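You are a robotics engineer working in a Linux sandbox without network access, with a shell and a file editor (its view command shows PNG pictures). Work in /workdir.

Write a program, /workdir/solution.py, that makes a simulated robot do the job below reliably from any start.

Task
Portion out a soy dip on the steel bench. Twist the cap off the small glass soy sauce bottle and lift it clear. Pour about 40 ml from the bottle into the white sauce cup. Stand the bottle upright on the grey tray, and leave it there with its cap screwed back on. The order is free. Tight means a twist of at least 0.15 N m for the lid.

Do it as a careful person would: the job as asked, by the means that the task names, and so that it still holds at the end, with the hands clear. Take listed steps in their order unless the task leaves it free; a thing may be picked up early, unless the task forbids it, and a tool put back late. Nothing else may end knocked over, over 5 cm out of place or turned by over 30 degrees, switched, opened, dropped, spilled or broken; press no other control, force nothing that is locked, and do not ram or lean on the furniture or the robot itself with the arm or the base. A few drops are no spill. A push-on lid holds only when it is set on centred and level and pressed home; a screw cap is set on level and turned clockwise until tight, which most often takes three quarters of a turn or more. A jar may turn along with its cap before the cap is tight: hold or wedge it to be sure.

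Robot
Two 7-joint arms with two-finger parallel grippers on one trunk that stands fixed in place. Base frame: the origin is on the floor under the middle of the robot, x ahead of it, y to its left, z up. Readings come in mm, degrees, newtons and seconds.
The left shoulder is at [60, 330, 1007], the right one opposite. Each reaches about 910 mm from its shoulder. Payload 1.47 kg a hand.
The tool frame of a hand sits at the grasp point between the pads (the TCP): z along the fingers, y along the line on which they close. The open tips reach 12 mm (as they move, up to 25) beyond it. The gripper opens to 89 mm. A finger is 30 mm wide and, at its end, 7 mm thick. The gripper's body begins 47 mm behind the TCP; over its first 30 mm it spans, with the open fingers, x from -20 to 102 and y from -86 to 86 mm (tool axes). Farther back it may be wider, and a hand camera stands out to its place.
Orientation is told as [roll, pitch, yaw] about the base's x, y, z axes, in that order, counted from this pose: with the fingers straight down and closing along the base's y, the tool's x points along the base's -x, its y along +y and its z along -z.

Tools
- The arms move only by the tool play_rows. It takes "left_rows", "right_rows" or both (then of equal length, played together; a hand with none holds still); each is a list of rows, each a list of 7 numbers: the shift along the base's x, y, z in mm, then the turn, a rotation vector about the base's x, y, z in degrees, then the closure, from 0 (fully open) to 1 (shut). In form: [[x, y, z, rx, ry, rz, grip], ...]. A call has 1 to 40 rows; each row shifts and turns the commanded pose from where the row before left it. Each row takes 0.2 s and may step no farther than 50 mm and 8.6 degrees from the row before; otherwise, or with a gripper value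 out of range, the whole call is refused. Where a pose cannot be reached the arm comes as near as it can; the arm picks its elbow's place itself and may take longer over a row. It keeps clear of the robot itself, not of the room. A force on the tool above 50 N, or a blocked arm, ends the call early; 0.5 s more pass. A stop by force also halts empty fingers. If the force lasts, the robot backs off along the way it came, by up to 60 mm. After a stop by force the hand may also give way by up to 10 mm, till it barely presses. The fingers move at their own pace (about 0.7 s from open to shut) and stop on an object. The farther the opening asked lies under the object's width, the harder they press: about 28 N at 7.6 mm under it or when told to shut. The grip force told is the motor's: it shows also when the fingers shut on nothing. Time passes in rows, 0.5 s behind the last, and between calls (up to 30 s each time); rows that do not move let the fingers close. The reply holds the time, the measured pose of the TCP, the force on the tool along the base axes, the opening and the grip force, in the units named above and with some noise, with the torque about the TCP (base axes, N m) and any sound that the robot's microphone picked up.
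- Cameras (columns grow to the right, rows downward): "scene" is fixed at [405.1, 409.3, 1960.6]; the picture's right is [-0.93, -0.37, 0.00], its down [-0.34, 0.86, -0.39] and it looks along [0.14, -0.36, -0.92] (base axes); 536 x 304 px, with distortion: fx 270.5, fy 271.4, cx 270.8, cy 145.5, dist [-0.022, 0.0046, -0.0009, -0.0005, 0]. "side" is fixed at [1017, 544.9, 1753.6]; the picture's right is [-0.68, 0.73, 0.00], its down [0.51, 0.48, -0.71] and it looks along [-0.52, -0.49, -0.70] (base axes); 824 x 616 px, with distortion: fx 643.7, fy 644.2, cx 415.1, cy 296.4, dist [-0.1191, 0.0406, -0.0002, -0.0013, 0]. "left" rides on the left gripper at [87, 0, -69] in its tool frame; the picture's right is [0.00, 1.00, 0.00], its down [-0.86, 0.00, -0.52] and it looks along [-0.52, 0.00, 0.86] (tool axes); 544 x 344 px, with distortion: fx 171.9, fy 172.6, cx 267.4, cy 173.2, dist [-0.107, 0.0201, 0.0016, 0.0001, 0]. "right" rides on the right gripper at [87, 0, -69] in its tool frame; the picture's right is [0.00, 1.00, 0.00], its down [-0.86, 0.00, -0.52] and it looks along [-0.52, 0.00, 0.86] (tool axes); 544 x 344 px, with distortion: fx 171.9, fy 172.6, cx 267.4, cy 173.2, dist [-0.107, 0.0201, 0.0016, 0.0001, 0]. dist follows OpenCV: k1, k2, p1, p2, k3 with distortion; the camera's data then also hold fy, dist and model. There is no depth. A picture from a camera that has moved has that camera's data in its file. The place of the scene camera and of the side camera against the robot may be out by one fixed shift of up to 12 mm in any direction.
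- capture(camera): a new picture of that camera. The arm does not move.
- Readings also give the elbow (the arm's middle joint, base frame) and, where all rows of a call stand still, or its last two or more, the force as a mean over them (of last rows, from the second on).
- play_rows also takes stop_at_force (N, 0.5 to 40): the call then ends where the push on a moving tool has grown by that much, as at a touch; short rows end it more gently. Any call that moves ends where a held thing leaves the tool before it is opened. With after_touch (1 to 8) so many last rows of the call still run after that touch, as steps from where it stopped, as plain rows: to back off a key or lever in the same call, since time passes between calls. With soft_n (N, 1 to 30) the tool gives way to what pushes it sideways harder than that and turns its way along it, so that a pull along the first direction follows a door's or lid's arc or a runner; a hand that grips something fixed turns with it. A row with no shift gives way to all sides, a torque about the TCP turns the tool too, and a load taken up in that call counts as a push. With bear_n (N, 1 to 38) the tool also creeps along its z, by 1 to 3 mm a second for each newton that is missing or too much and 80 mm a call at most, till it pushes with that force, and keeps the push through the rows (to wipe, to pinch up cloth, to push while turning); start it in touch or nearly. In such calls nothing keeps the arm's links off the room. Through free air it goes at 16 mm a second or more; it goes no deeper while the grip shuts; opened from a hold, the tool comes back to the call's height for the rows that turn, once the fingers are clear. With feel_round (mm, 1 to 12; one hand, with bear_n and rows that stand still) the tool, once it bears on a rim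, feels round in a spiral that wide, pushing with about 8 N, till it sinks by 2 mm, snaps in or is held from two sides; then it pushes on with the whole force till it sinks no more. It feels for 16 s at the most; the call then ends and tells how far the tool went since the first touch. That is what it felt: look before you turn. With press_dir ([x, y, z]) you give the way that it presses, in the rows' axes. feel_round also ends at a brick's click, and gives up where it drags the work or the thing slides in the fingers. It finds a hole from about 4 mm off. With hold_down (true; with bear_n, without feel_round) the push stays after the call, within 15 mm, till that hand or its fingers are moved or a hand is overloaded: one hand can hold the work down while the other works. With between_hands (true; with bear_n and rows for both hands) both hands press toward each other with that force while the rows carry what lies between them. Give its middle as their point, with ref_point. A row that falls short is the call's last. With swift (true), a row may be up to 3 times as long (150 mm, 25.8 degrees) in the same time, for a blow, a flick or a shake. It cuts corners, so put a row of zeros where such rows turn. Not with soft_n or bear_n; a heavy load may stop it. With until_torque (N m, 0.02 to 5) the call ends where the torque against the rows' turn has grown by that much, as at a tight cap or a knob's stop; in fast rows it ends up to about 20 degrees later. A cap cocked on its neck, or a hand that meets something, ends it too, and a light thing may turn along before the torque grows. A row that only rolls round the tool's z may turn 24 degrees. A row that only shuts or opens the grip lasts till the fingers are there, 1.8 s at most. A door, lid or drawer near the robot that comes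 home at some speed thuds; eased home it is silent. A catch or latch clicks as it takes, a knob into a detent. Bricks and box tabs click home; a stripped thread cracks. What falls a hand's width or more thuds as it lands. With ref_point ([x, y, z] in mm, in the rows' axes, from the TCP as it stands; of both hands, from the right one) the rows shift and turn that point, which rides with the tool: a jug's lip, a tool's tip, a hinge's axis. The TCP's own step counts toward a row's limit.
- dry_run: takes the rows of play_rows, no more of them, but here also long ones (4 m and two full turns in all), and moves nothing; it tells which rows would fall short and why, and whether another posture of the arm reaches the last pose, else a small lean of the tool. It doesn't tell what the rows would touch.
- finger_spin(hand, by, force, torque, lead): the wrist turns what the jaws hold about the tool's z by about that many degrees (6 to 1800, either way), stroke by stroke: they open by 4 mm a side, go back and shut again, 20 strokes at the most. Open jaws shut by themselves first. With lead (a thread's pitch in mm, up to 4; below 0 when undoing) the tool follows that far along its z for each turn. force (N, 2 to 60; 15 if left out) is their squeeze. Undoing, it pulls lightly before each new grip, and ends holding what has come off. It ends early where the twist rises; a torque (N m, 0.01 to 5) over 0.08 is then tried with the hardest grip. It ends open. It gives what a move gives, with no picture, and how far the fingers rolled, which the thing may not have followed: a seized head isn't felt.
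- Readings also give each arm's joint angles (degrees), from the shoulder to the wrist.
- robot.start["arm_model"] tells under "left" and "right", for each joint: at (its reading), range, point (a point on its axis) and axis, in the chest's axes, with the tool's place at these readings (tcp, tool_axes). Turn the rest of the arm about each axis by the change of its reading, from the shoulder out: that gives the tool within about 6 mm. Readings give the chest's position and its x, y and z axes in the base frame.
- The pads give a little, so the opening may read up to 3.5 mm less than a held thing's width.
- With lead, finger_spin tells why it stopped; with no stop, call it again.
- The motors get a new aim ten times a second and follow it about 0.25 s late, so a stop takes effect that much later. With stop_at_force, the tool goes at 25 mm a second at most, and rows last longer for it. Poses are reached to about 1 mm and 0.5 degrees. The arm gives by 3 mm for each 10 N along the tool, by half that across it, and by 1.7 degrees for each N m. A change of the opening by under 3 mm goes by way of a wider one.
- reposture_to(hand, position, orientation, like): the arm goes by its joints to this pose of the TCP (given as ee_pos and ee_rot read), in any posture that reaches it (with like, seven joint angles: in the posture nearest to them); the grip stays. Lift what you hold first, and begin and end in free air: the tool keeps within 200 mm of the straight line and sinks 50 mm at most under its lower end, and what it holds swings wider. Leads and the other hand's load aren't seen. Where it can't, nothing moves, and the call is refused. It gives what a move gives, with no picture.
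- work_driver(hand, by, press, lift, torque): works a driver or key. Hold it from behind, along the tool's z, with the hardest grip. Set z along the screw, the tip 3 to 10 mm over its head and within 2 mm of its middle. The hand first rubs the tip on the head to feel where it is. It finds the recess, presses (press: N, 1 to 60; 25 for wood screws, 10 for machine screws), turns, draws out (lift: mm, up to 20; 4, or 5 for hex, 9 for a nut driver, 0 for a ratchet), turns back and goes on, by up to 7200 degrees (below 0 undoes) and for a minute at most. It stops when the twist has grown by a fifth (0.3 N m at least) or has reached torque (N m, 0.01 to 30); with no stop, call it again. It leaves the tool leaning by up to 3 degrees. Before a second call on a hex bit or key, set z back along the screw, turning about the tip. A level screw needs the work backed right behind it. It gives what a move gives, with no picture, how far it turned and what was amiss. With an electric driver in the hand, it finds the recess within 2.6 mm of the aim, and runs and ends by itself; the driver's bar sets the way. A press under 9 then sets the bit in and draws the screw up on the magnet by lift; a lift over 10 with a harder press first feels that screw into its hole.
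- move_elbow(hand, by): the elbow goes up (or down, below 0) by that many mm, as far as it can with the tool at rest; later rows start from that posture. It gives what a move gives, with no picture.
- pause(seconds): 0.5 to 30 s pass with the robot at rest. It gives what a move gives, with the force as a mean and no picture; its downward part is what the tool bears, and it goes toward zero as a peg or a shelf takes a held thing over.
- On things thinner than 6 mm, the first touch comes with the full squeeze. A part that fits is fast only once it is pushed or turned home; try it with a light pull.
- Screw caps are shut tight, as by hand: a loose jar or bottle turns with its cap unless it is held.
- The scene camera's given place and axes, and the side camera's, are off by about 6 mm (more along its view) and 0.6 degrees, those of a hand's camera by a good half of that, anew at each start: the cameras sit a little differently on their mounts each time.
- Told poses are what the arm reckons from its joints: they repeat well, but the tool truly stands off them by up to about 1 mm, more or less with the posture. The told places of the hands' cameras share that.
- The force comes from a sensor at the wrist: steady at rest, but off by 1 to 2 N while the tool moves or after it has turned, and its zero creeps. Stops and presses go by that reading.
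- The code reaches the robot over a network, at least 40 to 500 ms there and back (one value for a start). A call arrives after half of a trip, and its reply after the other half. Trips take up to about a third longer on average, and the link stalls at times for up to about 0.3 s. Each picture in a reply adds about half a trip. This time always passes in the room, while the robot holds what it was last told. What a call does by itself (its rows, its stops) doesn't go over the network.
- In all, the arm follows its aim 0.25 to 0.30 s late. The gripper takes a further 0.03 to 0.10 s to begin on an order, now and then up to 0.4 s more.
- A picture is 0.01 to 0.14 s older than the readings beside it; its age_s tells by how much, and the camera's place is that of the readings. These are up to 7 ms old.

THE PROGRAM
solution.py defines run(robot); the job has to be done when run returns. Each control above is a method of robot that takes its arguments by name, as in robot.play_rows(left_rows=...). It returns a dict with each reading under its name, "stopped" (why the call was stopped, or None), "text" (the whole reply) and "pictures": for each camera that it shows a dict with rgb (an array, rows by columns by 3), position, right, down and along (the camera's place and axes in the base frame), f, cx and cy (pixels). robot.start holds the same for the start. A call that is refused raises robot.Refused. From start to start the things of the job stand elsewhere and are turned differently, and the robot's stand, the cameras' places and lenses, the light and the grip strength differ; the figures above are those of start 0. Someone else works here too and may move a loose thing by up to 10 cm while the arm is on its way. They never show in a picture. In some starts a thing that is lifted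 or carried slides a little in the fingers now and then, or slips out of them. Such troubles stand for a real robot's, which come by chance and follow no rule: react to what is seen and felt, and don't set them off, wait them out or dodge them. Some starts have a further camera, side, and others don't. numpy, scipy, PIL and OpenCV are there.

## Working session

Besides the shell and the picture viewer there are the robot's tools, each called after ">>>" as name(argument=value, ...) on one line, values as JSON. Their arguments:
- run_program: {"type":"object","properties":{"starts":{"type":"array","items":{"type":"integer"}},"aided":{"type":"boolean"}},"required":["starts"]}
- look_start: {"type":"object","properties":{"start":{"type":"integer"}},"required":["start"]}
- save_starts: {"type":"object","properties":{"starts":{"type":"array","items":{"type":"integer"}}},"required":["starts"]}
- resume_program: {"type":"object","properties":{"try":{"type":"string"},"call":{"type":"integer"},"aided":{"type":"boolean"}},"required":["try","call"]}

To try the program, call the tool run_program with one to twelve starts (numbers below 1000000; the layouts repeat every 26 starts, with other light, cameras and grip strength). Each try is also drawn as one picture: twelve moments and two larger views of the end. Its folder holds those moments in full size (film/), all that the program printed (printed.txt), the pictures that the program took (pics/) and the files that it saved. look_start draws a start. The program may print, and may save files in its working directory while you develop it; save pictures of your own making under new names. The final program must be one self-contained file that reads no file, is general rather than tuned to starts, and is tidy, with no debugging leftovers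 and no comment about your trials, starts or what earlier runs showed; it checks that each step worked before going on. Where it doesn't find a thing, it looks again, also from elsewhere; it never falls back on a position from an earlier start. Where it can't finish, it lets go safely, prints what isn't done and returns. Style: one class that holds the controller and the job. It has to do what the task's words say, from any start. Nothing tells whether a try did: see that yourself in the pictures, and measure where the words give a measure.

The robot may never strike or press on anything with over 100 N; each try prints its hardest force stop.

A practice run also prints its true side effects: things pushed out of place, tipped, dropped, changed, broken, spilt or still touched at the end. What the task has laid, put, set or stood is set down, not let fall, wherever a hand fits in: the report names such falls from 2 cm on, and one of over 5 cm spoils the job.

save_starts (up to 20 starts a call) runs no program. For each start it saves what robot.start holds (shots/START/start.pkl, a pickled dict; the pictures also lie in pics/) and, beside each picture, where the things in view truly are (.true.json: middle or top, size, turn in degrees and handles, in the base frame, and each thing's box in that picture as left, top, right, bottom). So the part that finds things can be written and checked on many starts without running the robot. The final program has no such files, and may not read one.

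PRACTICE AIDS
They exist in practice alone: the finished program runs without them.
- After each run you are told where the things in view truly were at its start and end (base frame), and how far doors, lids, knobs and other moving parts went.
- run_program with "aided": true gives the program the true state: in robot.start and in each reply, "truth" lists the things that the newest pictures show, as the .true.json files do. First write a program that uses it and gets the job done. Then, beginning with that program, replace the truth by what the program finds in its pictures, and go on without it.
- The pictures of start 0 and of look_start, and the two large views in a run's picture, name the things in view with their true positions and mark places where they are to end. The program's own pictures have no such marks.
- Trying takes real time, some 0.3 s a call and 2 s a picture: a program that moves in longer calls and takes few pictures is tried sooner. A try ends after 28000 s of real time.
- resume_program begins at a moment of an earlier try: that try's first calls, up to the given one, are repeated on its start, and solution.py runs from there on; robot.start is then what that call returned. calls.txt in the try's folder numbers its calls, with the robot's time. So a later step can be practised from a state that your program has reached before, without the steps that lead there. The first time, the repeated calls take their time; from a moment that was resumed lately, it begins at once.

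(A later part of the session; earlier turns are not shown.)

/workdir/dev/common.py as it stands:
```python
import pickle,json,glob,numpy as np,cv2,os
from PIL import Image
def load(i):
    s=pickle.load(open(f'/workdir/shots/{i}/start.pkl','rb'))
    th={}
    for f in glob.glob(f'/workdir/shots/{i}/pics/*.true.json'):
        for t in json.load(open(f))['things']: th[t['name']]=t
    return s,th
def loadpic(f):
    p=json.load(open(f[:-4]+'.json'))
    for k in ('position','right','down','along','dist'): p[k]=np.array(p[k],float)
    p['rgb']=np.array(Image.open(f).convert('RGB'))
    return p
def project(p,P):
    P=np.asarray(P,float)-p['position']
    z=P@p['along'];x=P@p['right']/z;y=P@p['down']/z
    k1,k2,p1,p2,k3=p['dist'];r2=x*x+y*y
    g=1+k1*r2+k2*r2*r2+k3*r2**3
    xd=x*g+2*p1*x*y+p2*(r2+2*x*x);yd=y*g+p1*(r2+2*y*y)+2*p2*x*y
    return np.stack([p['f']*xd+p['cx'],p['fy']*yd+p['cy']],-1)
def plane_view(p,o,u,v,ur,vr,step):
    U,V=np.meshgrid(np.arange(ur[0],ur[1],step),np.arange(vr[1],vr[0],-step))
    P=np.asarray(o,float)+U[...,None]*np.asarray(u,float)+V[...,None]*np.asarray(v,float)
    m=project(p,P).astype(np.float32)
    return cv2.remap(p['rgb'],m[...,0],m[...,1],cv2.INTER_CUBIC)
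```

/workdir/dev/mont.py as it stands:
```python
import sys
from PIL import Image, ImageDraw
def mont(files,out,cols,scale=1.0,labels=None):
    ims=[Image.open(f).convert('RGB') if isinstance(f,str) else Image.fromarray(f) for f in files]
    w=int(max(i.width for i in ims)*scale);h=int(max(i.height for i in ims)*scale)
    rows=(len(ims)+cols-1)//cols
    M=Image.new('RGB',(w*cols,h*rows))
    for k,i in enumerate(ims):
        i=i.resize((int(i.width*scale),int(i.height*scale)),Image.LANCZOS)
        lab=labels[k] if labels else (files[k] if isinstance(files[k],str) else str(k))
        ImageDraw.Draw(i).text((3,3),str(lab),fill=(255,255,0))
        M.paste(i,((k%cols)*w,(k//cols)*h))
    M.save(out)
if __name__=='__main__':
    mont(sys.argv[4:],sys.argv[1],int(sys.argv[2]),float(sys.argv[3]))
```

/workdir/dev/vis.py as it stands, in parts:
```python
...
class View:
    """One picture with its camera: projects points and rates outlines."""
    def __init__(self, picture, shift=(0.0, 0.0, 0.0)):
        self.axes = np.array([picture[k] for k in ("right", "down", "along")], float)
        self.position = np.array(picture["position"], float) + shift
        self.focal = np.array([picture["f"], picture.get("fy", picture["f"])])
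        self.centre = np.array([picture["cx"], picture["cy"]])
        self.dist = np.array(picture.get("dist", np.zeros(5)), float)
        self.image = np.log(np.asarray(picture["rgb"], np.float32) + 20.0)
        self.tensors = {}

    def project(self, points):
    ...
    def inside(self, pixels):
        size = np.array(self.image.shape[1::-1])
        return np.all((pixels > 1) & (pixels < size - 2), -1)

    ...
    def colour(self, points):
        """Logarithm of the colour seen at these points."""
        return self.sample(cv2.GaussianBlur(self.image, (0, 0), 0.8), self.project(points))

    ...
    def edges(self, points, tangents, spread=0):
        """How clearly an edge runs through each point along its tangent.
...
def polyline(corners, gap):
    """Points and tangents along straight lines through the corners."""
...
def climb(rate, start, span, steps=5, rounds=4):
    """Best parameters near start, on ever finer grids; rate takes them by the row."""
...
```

View /workdir/v/a.png

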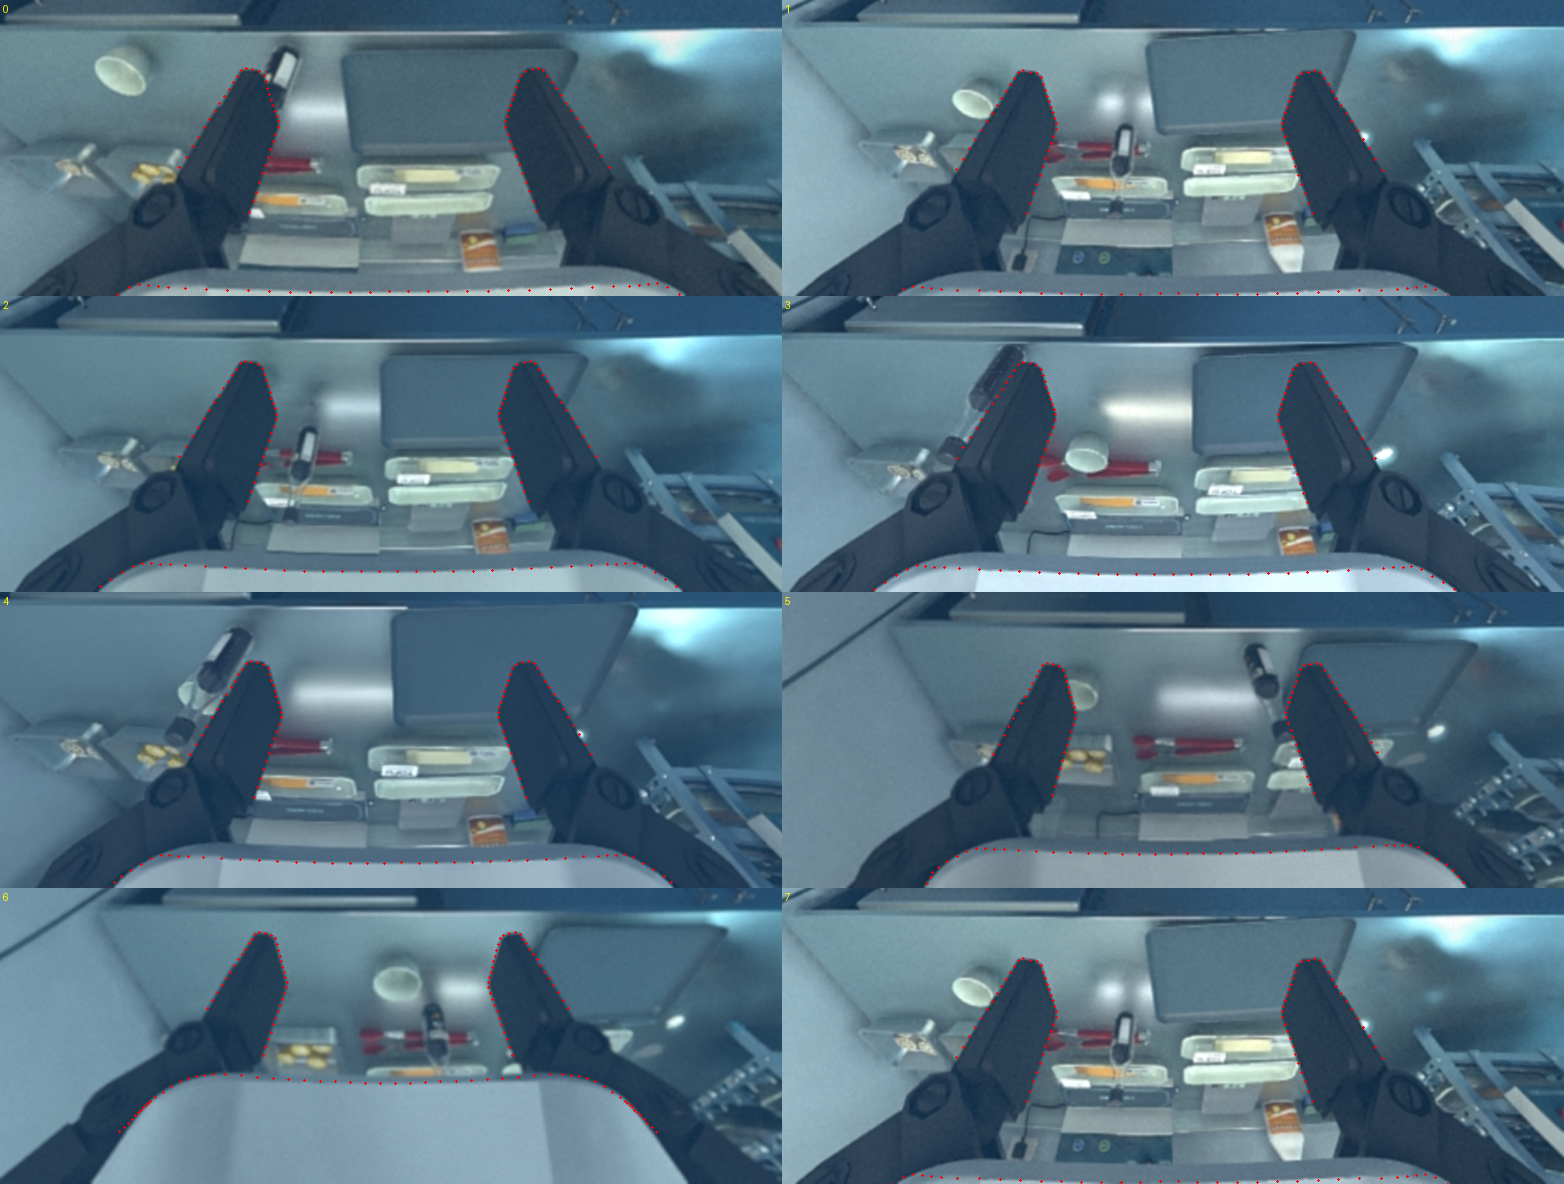

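```bash
cd /workdir; cat >> dev/vis.py <<'E'


CAMERA_AT = np.array([86.8, 0.0, -68.4])
CAMERA_AXES = np.array([[0.0, 1.0, 0.0], [-0.856, 0.0, -0.517], [-0.517, 0.0, 0.856]])
FINGER = np.array([[-14, 44.45, -21], [-14, 44.45, 11.6], [14, 44.45, 11.6], [14, 52.5, 13.6], [16, 53, -24]])
def toolaxes(p): return np.array([p['right'],p['down'],p['along']]).T@CAMERA_AXES
def mount(pics):
    V=[View(dict(p,position=CAMERA_AT,right=CAMERA_AXES[0],down=CAMERA_AXES[1],along=CAMERA_AXES[2])) for p in pics]
    P,T=map(np.concatenate,zip(*[polyline(FINGER*[1,s,1],2) for s in(-1,1)]))
    a,_=climb(lambda g:np.mean([v.edges(P-g[:,None],T,1.5).mean(1) for v in V],0),[0,0,0],[14,14,14],15,2)
    return climb(lambda g:np.mean([v.edges(P-g[:,None],T).mean(1) for v in V],0),a,[2.5,1,2],9,4)
def hview(p,s): return View(p,toolaxes(p)@s)
E
cat > /tmp/a.py <<'E'
import sys;sys.path.insert(0,'dev')
from common import *
from kin import *
from vis import *
from mont import mont
np.set_printoptions(precision=2,suppress=True,linewidth=200)
for f in ('003_start0/pics/000_right','003_start0/pics/003_right','003_start0/pics/007_right','003_start0/pics/013_right','004_start0/pics/005_right','004_start0/pics/009_right','003_start0/pics/000_left','004_start0/pics/033_left'):
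    print(f,mount([loadpic('runs/'+f+'.png')]))
S=mount([loadpic('runs/003_start0/pics/000_right.png'),loadpic('runs/004_start0/pics/009_right.png')])[0]
def pv(f,c,ur,vr,k):
    p=loadpic('runs/'+f+'.png');p['position']=p['position']+toolaxes(p)@S
    d=c-p['position'];u=np.cross(d,[0,0,1]);u/=np.linalg.norm(u);print(f,np.hypot(*d[:2]),-d[2])
    im=plane_view(p,c,u,[0,0,1],ur,vr,1/k);im=(255*(im/255.)**0.6).astype(np.uint8)
    for z in range(vr[0],vr[1],10):
        cv2.line(im,(0,int((vr[1]-z)*k)),(15,int((vr[1]-z)*k)),(255,255,0));cv2.putText(im,str(z),(17,int((vr[1]-z)*k)+4),0,.4,(255,255,0))
    for x in range(-30,31,10): cv2.line(im,(int((x-ur[0])*k),0),(int((x-ur[0])*k),12),(255,255,0))
    return im
ims=[pv('004_start0/pics/009_right',np.array([577,53,940.]),(-40,40),(-30,200),4),pv('004_start0/pics/015_right',np.array([577,53,940.]),(-25,25),(90,205),8),pv('005_start0/pics/'+os.path.basename(sorted(glob.glob('runs/005_start0/pics/*right.png'))[-1])[:-4],np.array([605,289.5,945.5]),(-25,25),(110,225),8)]
Image.fromarray(np.hstack(ims)).save('v/a.png')
def circ(n=60):
    a=np.arange(n)*2*np.pi/n;return np.c_[np.cos(a),np.sin(a),0*a],np.c_[-np.sin(a),np.cos(a),0*a]
U,T=circ();ims=[]
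for f in('077','086','177','181'):
    p=loadpic(f'runs/006_start0/pics/{f}_right.png');p['position']=p['position']+toolaxes(p)@S
    print(f,p['position']-[645,-241,940])
    im=plane_view(p,[645,-241,988],[0,-1,0],[1,0,0],(-50,50),(-50,50),1/4)
    for u in U*40*4+200: cv2.circle(im,(round(u[0]),round(u[1])),1,(255,0,0),-1)
    ims.append(im)
mont(ims,'v/b.png',4)
E
python3 /tmp/a.py
```

```text
003_start0/pics/000_right (array([-1.66, -0.25, -3.48]), 1.0501559769746271)
003_start0/pics/003_right (array([-1.72, -0.22, -3.48]), 1.2096722099903254)
003_start0/pics/007_right (array([-1.72, -0.19, -3.4 ]), 1.0560728271186028)
003_start0/pics/013_right (array([-1.61, -0.25, -3.57]), 0.8904952872687565)
004_start0/pics/005_right (array([-1.81, -0.19, -3.79]), 0.964915685347103)
004_start0/pics/009_right (array([-1.53, -0.33, -3.57]), 0.9398414346540633)
003_start0/pics/000_left (array([ 0.54, -2.39,  2.07]), 1.1296528474430638)
004_start0/pics/033_left (array([ 0.62, -2.44,  2.15]), 0.9686219887831035)
004_start0/pics/009_right 134.69720640831144 178.51378695118592
004_start0/pics/015_right 64.59625548422609 178.80094147314526
005_start0/pics/063_right 63.35787707221108 192.01447529950315
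077 [-75.91  11.4  196.54]
086 [-68.32   7.76 120.46]
177 [-67.45   7.39 130.06]
181 [-76.01  13.21 195.73]
```

View /workdir/v/a.png

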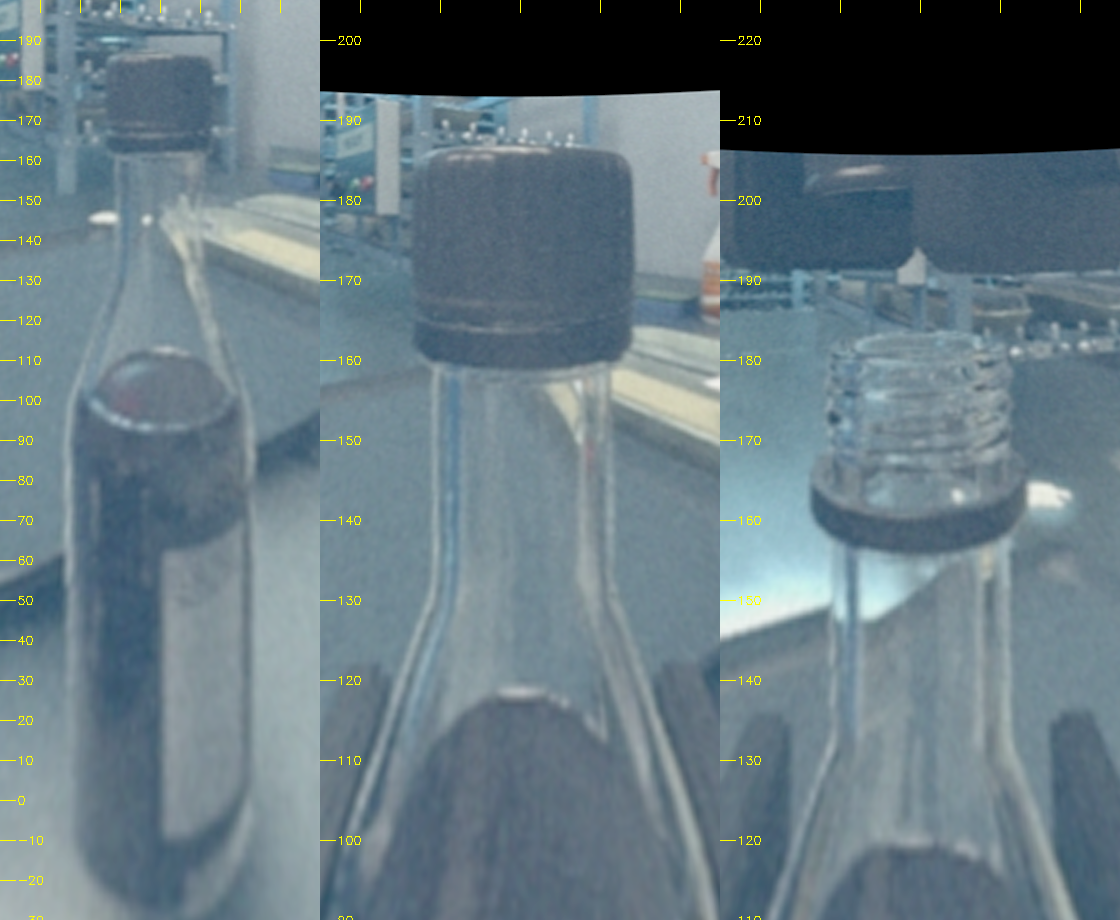

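View /workdir/v/b.png

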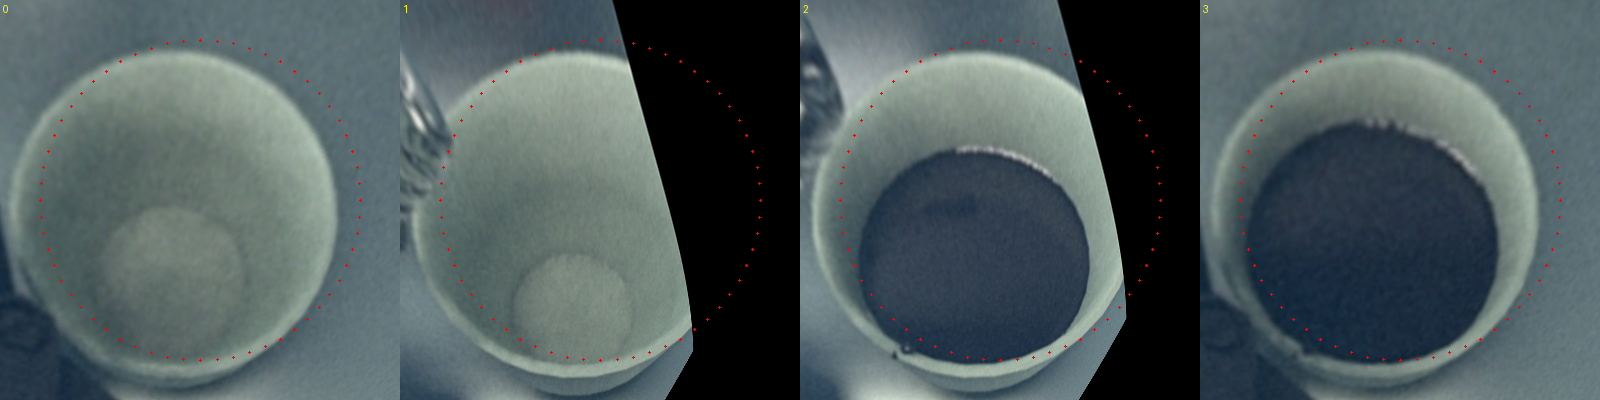

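```bash
cd /workdir; cat > /tmp/a.py <<'E'
import sys;sys.path.insert(0,'dev')
from common import *
from kin import *
from vis import *
from mont import mont
np.set_printoptions(precision=2,suppress=True,linewidth=200)
S=np.array([-1.66,-.25,-3.5])
def circ(n=72):
    a=np.arange(n)*2*np.pi/n;return np.c_[np.cos(a),np.sin(a),0*a],np.c_[-np.sin(a),np.cos(a),0*a]
U,T=circ();Z=np.array([0,0,1.])
for f in('077','086','177','181'):
    v=hview(loadpic(f'runs/006_start0/pics/{f}_right.png'),S)
    far=U[:,0]>-.5
    r,sc=climb(lambda g:v.edges(np.c_[g[:,:2],0*g[:,0]+987.5][:,None]+g[:,2,None,None]*U[far],T[far]).mean(1),[642,-235,40.5],[3,3,1.5],9,4)
    c=np.r_[r[:2],940]
    l,s2=climb(lambda g:v.edges(c+g[:,1,None,None]*Z+g[:,0,None,None]*U[far],T[far]).mean(1),[22,6] if f<'1' else [35,30],[5,8],25,3)
    print(f,r,round(sc,2),l,round(s2,2))
ims=[]
for f,k in(('003_start0/pics/013_right',S),('003_start0/pics/015_right',S),('003_start0/pics/007_right',S)):
    p=loadpic('runs/'+f+'.png');p['position']=p['position']+toolaxes(p)@S;c=np.array([633,-220,940.])
    d=c-p['position'];u=np.cross(d,[0,0,1]);u/=np.linalg.norm(u);print(np.hypot(*d[:2]),-d[2])
    ims.append(plane_view(p,c,u,[0,0,1],(-50,50),(-30,90),1/3))
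mont(ims,'v/b.png',4)
E
python3 /tmp/a.py
```

```text
077 [ 641.15 -233.5    41.68] 1.02 [23.02  6.73] 0.34
086 [ 643.27 -232.51   39.51] 0.45 [19.92  6.  ] 0.28
177 [ 641.81 -234.37   40.88] 0.64 [36.02 27.54] 1.18
181 [ 640.91 -233.5    42.06] 0.97 [36.25 28.2 ] 1.11
261.83456276837893 279.606348238
259.2065523449928 175.38506324800005
150.69783407085296 363.84008024600007
```

View /workdir/v/b.png

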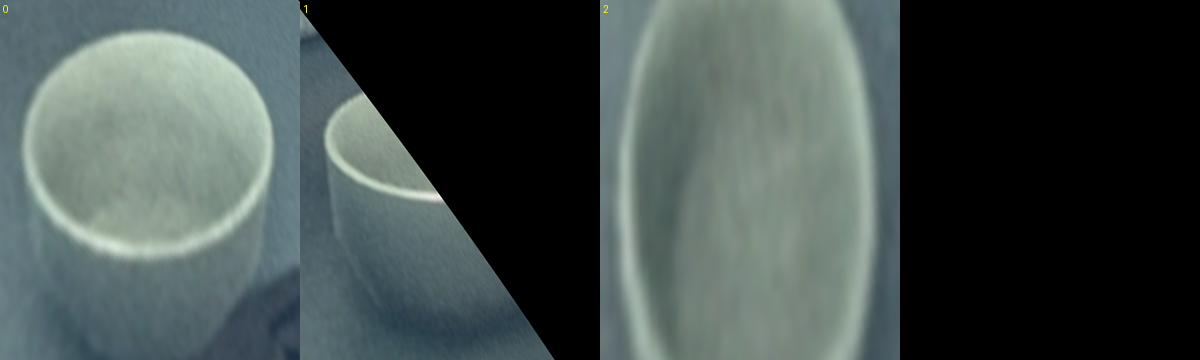

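```bash
cd /workdir
cat >> dev/vis.py <<'E'


BENCH = 940.0
UP = np.array([0.0, 0.0, 1.0])
BOTTLE = [("side", 13.5, 165, 184, 4), ("far", 13.3, 186, 6), ("near", 13.3, 163, 6),
          ("side", 22.0, 8, 92, 8), ("far", 19.0, 101, 4), ("near", 22.0, 3, 4)]
CUP = [("far", 41.0, 47.5, 14), ("near", 41.0, 46.5, 14), ("side", 40.5, 38, 46, 1)]
DARK = np.array([2.0, 3.0, 2.0])
PALE = np.array([-2.0, -14.0, 12.0])


def silhouette(shape, feet, eye):
    """Outline of upright round things as seen from eye: points, tangents, outward ways."""
    feet = np.asarray(feet, float)
    to_eye = eye - feet
    facing = np.arctan2(to_eye[:, 1], to_eye[:, 0])[:, None]
    distance = np.hypot(to_eye[:, 0], to_eye[:, 1])[:, None] + 1e-6
    parts = []
    for kind, radius, *heights, count in shape:
        grazing = np.arccos(np.minimum(radius / distance, 0.5))
        if kind == "side":
            angle = facing + grazing * np.repeat([-1, 1], count)
            height = np.tile(np.linspace(*heights, count), 2)
        else:
            spread = np.linspace(-1, 1, 2 * count + 1)[1::2]
            angle = facing + (spread * grazing if kind == "near" else np.pi + spread * (np.pi - grazing))
            height = np.full(count, heights[0])
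        radial = np.stack([np.cos(angle), np.sin(angle), 0 * angle], -1)
        tangent = 0 * radial + UP if kind == "side" else np.cross(UP, radial)
        outward = radial + UP * {"side": 0, "far": 0.7, "near": -0.7}[kind]
        parts.append((feet[:, None] + radius * radial + height[:, None] * UP, tangent, outward))
    return [np.concatenate(part, 1) for part in zip(*parts)]


def rate_round(view, shape, tint, feet, spread, gap=4.0):
    points, tangents, outward = silhouette(shape, feet, view.position)
    step = (view.colour(points + gap * outward) - view.colour(points - gap * outward)) @ tint
    seen = view.inside(view.project(points + gap * outward)) & view.inside(view.project(points - gap * outward))
    return ((view.edges(points, tangents, spread) + 0.5 * np.tanh(step)) * seen).mean(1)


def tray_outline(poses):
    corners = [[-135, -165], [-135, 165], [-110, 190], [110, 190], [135, 165], [135, -165], [110, -190], [-110, -190], [-135, -165]]
    points, tangents = polyline(corners, 25)
    turn = np.exp(1j * np.radians(poses[:, 2:]))
    points = (poses[:, :1] + 1j * poses[:, 1:2]) + turn * (points @ [1, 1j])
    tangents = turn * (tangents @ [1, 1j])
    return (np.stack([points.real, points.imag, 0 * points.real + BENCH + 18], -1),
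            np.stack([tangents.real, tangents.imag, 0 * tangents.real], -1))


def rate_tray(view, poses, spread):
    points, tangents = tray_outline(poses)
    outward = np.cross(UP, tangents)
    step = (view.colour(points + 9 * outward) - view.colour(points - 6 * outward)) @ DARK
    seen = view.inside(view.project(points + 9 * outward)) & view.inside(view.project(points - 6 * outward))
    return ((view.edges(points, tangents, spread) + 0.5 * np.tanh(step)) * seen).mean(1)
E
cat > dev/t_find.py <<'E'
import sys,time;sys.path.insert(0,'dev')
from common import *
from vis import *
np.set_printoptions(precision=2,suppress=True,linewidth=200)
G=np.array(list(itertools.product(np.arange(470,930,7.),np.arange(-620,400,7.),[BENCH])))
GT=np.array(list(itertools.product(np.arange(520,800,10.),np.arange(100,620,10.),np.arange(-21,22,3.))))
for i in range(40):
    t=time.time();s,th=load(i);P=s['pictures']
    V=[View(P['scene'])]+[hview(P[h],mount([P[h]])[0]) for h in('left','right')]
    o=f'{i:2d} '
    for n,sh,ti in(('soy sauce bottle',BOTTLE,DARK),('sauce cup',CUP,PALE)):
        sc=np.array([rate_round(v,sh,ti,G,1.0) for v in V]);m=sc.sum(0);k=m.argmax()
        e=np.hypot(*(G[:,:2]-th[n]['centre'][:2]).T)
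        o+=f'| e {e[k]:3.0f} {m[e<30].max():.2f} vs {m[e>50].max():.2f} {sc[:,k]} '
    sc=np.array([rate_tray(v,GT,1.2) for v in V]);m=sc.sum(0);k=m.argmax();e=np.hypot(*(GT[:,:2]-th['service tray']['centre'][:2]).T)
    o+=f'| e {e[k]:3.0f} {m[e<30].max():.2f} vs {m[e>50].max():.2f} {sc[:,k]} {time.time()-t:.0f}s'
    print(o)
E
python3 dev/t_find.py
```

```text
 0 | e   6 2.04 vs 0.79 [0.97 0.55 0.52] | e   6 3.50 vs 1.53 [1.08 1.26 1.16] | e   9 1.86 vs 1.07 [1.16 0.43 0.27] 3s
 1 | e   4 2.12 vs 0.48 [0.94 0.34 0.83] | e   3 2.68 vs 1.76 [1.05 0.74 0.89] | e   7 1.91 vs 0.93 [0.84 0.48 0.59] 3s
 2 | e   5 1.78 vs 0.65 [0.94 0.46 0.39] | e   8 3.10 vs 1.52 [0.63 1.25 1.22] | e  13 2.64 vs 1.56 [1.35 0.6  0.69] 3s
 3 | e   9 2.02 vs 1.01 [0.85 0.65 0.52] | e   5 2.57 vs 1.35 [1.16 0.19 1.21] | e  16 2.31 vs 1.31 [0.97 0.82 0.51] 3s
 4 | e   8 1.30 vs 0.75 [ 0.92 -0.18  0.56] | e   4 2.63 vs 1.95 [0.84 0.7  1.09] | e  16 1.70 vs 0.90 [0.38 0.78 0.54] 3s
 5 | e  11 1.11 vs 0.68 [0.89 0.11 0.11] | e   6 2.71 vs 1.55 [0.35 1.08 1.28] | e  16 1.51 vs 0.78 [0.21 0.79 0.52] 3s
 6 | e   2 2.51 vs 0.65 [1.06 0.64 0.82] | e   5 3.20 vs 1.45 [1.02 1.04 1.15] | e   6 2.32 vs 1.09 [1.16 0.59 0.56] 3s
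 7 | e   9 1.32 vs 0.94 [0.53 0.26 0.53] | e   4 2.94 vs 1.67 [0.57 1.24 1.13] | e  16 2.41 vs 1.09 [0.91 0.8  0.69] 3s
 8 | e  10 2.30 vs 0.53 [0.94 0.73 0.63] | e   6 2.64 vs 1.52 [0.85 0.86 0.93] | e   5 1.66 vs 1.01 [0.76 0.6  0.3 ] 3s
 9 | e  17 1.08 vs 0.70 [0.65 0.05 0.38] | e   2 2.70 vs 1.21 [0.3  1.18 1.22] | e  27 1.41 vs 1.10 [0.79 0.34 0.28] 3s
10 | e   5 2.15 vs 0.57 [0.67 0.85 0.64] | e   6 2.47 vs 1.47 [0.96 1.13 0.38] | e  16 1.35 vs 0.83 [0.1  0.64 0.62] 3s
11 | e   9 1.35 vs 0.67 [0.6  0.66 0.1 ] | e   9 1.97 vs 1.39 [1.1  0.06 0.81] | e  13 1.77 vs 0.89 [0.77 0.56 0.44] 3s
12 | e   6 1.80 vs 0.84 [0.53 0.28 0.98] | e   3 2.96 vs 1.42 [0.85 0.91 1.2 ] | e   9 2.10 vs 1.06 [1.3  0.47 0.33] 3s
13 | e   4 1.72 vs 0.73 [0.67 0.27 0.78] | e   2 2.63 vs 1.62 [0.18 1.18 1.26] | e  33 1.47 vs 1.11 [1.08 0.16 0.27] 3s
14 | e   5 1.87 vs 0.54 [0.59 0.67 0.61] | e   1 1.86 vs 1.19 [ 0.99 -0.12  0.99] | e   6 2.17 vs 1.05 [1.17 0.55 0.45] 2s
15 | e   5 2.69 vs 0.63 [0.84 0.77 1.08] | e   6 2.60 vs 1.70 [0.97 0.69 0.94] | e   7 1.60 vs 0.95 [0.88 0.41 0.32] 3s
16 | e  11 1.45 vs 0.82 [0.02 0.62 0.81] | e   9 2.05 vs 1.39 [0.09 1.14 0.83] | e  16 2.12 vs 0.98 [0.69 0.76 0.67] 3s
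17 | e  19 1.23 vs 0.61 [0.68 0.27 0.28] | e 150 1.53 vs 1.56 [0.11 0.77 0.68] | e  11 1.47 vs 1.03 [0.65 0.32 0.5 ] 3s
18 | e  22 0.98 vs 0.82 [0.56 0.   0.42] | e   2 2.40 vs 1.16 [0.43 0.97 1.  ] | e  19 1.92 vs 1.21 [1.05 0.57 0.3 ] 3s
19 | e  16 1.71 vs 0.72 [0.96 0.6  0.15] | e   6 2.49 vs 1.43 [0.38 1.05 1.06] | e  16 2.22 vs 1.25 [1.1  0.68 0.44] 3s
20 | e   6 2.07 vs 0.91 [0.46 0.66 0.95] | e   4 3.07 vs 1.34 [0.84 1.23 1.01] | e   7 1.93 vs 1.30 [1.08 0.46 0.38] 3s
21 | e   8 1.38 vs 0.67 [0.19 0.83 0.36] | e  19 1.55 vs 1.13 [ 0.68  0.93 -0.05] | e   4 1.55 vs 1.20 [0.6  0.59 0.36] 3s
22 | e   4 2.44 vs 0.75 [1.03 0.72 0.7 ] | e   9 1.84 vs 1.16 [0.75 0.7  0.4 ] | e   6 2.35 vs 1.12 [1.23 0.62 0.5 ] 3s
23 | e   5 1.03 vs 0.70 [0.58 0.14 0.31] | e   7 1.67 vs 1.52 [0.51 0.21 0.96] | e   6 2.40 vs 1.13 [1.34 0.56 0.5 ] 3s
24 | e   4 2.10 vs 0.81 [1.01 0.58 0.51] | e   4 3.09 vs 1.40 [0.92 1.08 1.1 ] | e   4 1.68 vs 1.03 [1.13 0.49 0.07] 3s
25 | e   1 2.36 vs 0.66 [0.98 0.43 0.95] | e   1 1.73 vs 1.34 [1.03 0.08 0.62] | e   3 2.18 vs 1.24 [1.07 0.53 0.59] 3s
26 | e   2 1.81 vs 0.75 [-0.09  0.92  0.97] | e   9 2.61 vs 1.28 [0.63 0.81 1.17] | e  16 2.20 vs 1.06 [1.08 0.64 0.49] 3s
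27 | e   3 2.15 vs 0.62 [1.04 0.43 0.68] | e   3 1.89 vs 1.72 [ 0.92 -0.04  1.02] | e   7 1.84 vs 0.92 [0.97 0.4  0.47] 3s
28 | e   6 2.26 vs 0.53 [0.82 0.69 0.76] | e   1 3.38 vs 1.37 [0.88 1.25 1.24] | e   3 2.04 vs 1.13 [1.06 0.58 0.4 ] 3s
29 | e   7 2.36 vs 0.82 [0.9  0.79 0.67] | e   4 2.66 vs 1.29 [1.05 0.42 1.19] | e   6 2.20 vs 1.18 [1.13 0.6  0.46] 3s
30 | e  15 1.68 vs 0.81 [0.8  0.26 0.63] | e   9 2.44 vs 1.55 [0.91 0.71 0.81] | e  14 1.96 vs 1.08 [1.11 0.44 0.41] 3s
31 | e   9 1.99 vs 0.82 [0.46 0.59 0.94] | e   6 2.43 vs 1.13 [0.98 0.51 0.94] | e  16 2.28 vs 1.09 [1.   0.81 0.47] 3s
32 | e   9 2.78 vs 0.83 [1.11 0.89 0.77] | e  12 3.21 vs 1.18 [1.09 0.98 1.14] | e   6 2.23 vs 1.16 [1.25 0.67 0.32] 3s
33 | e   7 1.43 vs 0.70 [0.76 0.07 0.6 ] | e   4 3.30 vs 1.61 [1.12 1.02 1.16] | e   6 2.38 vs 1.22 [1.15 0.68 0.55] 3s
34 | e  10 2.15 vs 0.84 [0.82 0.74 0.59] | e   4 2.82 vs 1.34 [0.68 1.16 0.98] | e   5 1.57 vs 1.11 [0.84 0.49 0.24] 3s
35 | e   2 1.23 vs 0.82 [0.6  0.31 0.32] | e   5 3.08 vs 1.52 [1.13 1.15 0.81] | e   5 2.10 vs 1.41 [0.95 0.66 0.48] 3s
36 | e  18 1.15 vs 0.70 [ 0.91 -0.02  0.26] | e  12 2.53 vs 1.68 [0.26 1.22 1.04] | e  16 1.46 vs 0.87 [0.15 0.74 0.56] 3s
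37 | e 133 0.96 vs 0.98 [0.12 0.31 0.55] | e   3 2.46 vs 1.46 [0.76 0.76 0.94] | e  16 1.68 vs 1.12 [0.42 0.76 0.51] 3s
38 | e   4 1.92 vs 0.85 [0.91 0.11 0.9 ] | e   7 3.09 vs 1.70 [0.65 1.2  1.24] | e   4 1.99 vs 1.16 [1.18 0.57 0.23] 3s
39 | e   4 2.15 vs 0.75 [0.9  0.83 0.41] | e   2 2.97 vs 1.48 [0.45 1.26 1.27] | e   6 2.04 vs 1.13 [0.91 0.58 0.54] 3s
```

```bash
cd /workdir && ls && cat dev/kin.py && cat dev/base.py
```

```text
dev
pics
runs
shots
solution.py
start0
v
import numpy as np
from scipy.spatial.transform import Rotation as Rot
def rot(axis,deg):
    a=np.asarray(axis,float);a=a/np.linalg.norm(a);t=np.radians(deg)
    K=np.array([[0,-a[2],a[1]],[a[2],0,-a[0]],[-a[1],a[0],0]])
    return np.eye(3)+np.sin(t)*K+(1-np.cos(t))*K@K
DOWN=np.diag([-1.,1,-1])
def rpy2R(r): return Rot.from_euler('xyz',r,degrees=True).as_matrix()@DOWN
def R2rpy(R): return Rot.from_matrix(R@DOWN).as_euler('xyz',degrees=True)
def side(yaw,pitch,roll=0):
    R0=np.array([[0,0,1.],[0,-1,0],[1,0,0]])
    return rot([0,0,1],yaw)@rot([0,1,0],pitch)@R0@rot([0,0,1],roll)
class Arm:
    def __init__(s,m,chest):
        s.at=np.array(m['at']);s.range=np.array(m['range']);s.pt=np.array(m['point'])+chest;s.ax=np.array(m['axis'])
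        s.tcp=np.array(m['tcp'])+chest;s.R=np.array(m['tool_axes']).T
    def fk(s,q):
        R=np.eye(3);t=np.zeros(3);P=[];A=[]
        for i in range(7):
            P.append(R@s.pt[i]+t);A.append(R@s.ax[i])
            Ri=rot(s.ax[i],q[i]-s.at[i])
            t=t+R@(s.pt[i]-Ri@s.pt[i]);R=R@Ri
        return R@s.tcp+t,R@s.R,np.array(P),np.array(A)
    def ik(s,p,R,q,j7=None,n=100):
        q=np.array(q,float)
        if j7 is not None:q[6]=j7
        for it in range(n):
            pp,RR,P,A=s.fk(q)
            e=np.r_[(p-pp)/300,Rot.from_matrix(R@RR.T).as_rotvec()]
            if np.linalg.norm(e)<1e-3:break
            J=np.r_[np.cross(A,pp-P).T/300,A.T]
            if j7 is not None:J[:,6]=0
            dq=np.degrees(J.T@np.linalg.solve(J@J.T+1e-3*np.eye(6),e))
            q=np.clip(q+dq*min(1,15/abs(dq).max()),s.range[:,0],s.range[:,1])
        return q,np.linalg.norm(e)*300
np.set_printoptions(precision=2,suppress=True,linewidth=200)
class Dev:
    def __init__(s,robot):
        s.r=robot;s.last=robot.start
        s.grip={h:0.0 if robot.start[h+'_width']>85 else 1.0 for h in('left','right')}
        s.th={}
        s.note(robot.start)
    def note(s,r):
        s.last=r
        for t in r.get('truth') or []:
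            if isinstance(t,dict): s.th[t['name']]=t
        return r
    def pose(s,h): return np.array(s.last[h+'_ee_pos'],float),rpy2R(s.last[h+'_ee_rot'])
    def show(s,h,tag=''):
        r=s.last
        print(tag,'t',r['time_s'],h,r[h+'_ee_pos'],r[h+'_ee_rot'],'F',r[h+'_ft_force'],r[h+'_wrist_torque'],'w',r[h+'_width'],r[h+'_finger_force'],'q',r[h+'_joint angles'],extra(r))
    def rows(s,h,p,R=None,v=30,w=7,grip=None):
        p0,R0=s.pose(h)
        if R is None:R=R0
        if grip is not None:s.grip[h]=grip
        d=np.asarray(p,float)-p0;rv=Rot.from_matrix(R@R0.T).as_rotvec(degrees=True)
        n=int(max(1,np.ceil(np.linalg.norm(d)/v),np.ceil(np.linalg.norm(rv)/w)))
        return [[*map(float,d/n),*map(float,rv/n),s.grip[h]]]*n
    def move(s,h,p,R=None,v=30,w=7,grip=None,tag='',**k):
        rows=s.rows(h,p,R,v,w,grip)
        for i in range(0,len(rows),40):
            s.note(s.r.play_rows(**{h+'_rows':rows[i:i+40]},**k))
        s.show(h,tag);return s.last
    def hold(s,h,grip,n=1,**k):
        s.grip[h]=grip
        s.note(s.r.play_rows(**{h+'_rows':[[0,0,0,0,0,0,grip]]*n},**k));s.show(h,'grip');return s.last
    def repost(s,h,p,R,like=None):
        k={} if like is None else {'like':[float(x) for x in like]}
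        s.note(s.r.reposture_to(hand=h,position=[float(x) for x in p],orientation=[float(x) for x in R2rpy(R)],**k));s.show(h,'repost');return s.last
    def cap(s,c):
        r=s.r.capture(camera=c)
        for t in r.get('truth') or []:
            if isinstance(t,dict): s.th[t['name']]=t
        return r
def hd(y): return np.array([np.cos(np.radians(y)),np.sin(np.radians(y)),0])
def bear(p): return np.degrees(np.arctan2(p[1]+330,p[0]-60))
def top(y): return rot([0,0,1],y)@DOWN
def mf(d,sec=1.5,tag=''):
    r=d.note(d.r.pause(seconds=sec));print('  mean',tag,r['time_s'],'L',r['left_mean force'],r['left_wrist_torque'],r['left_width'],'R',r['right_mean force'],r['right_wrist_torque'],r['right_width'],extra(r));return r
def extra(r):
    return [l for l in r['text'].split('\n') if not l.startswith(('left_','right_','chest','time_s','right joints','left joints'))]
def tr(d,*names):
    for n in names or ('lid','soy sauce bottle'):
        t=d.th.get(n)
        if t: print('     true',n[:5],t['centre'],'yaw',t['yaw'],'tilt',t['tilt'],t['foot_top_z'],{k:v for k,v in t.items() if k not in('name','centre','yaw','tilt','foot_top_z','size')} or '',end='')
    print()
```

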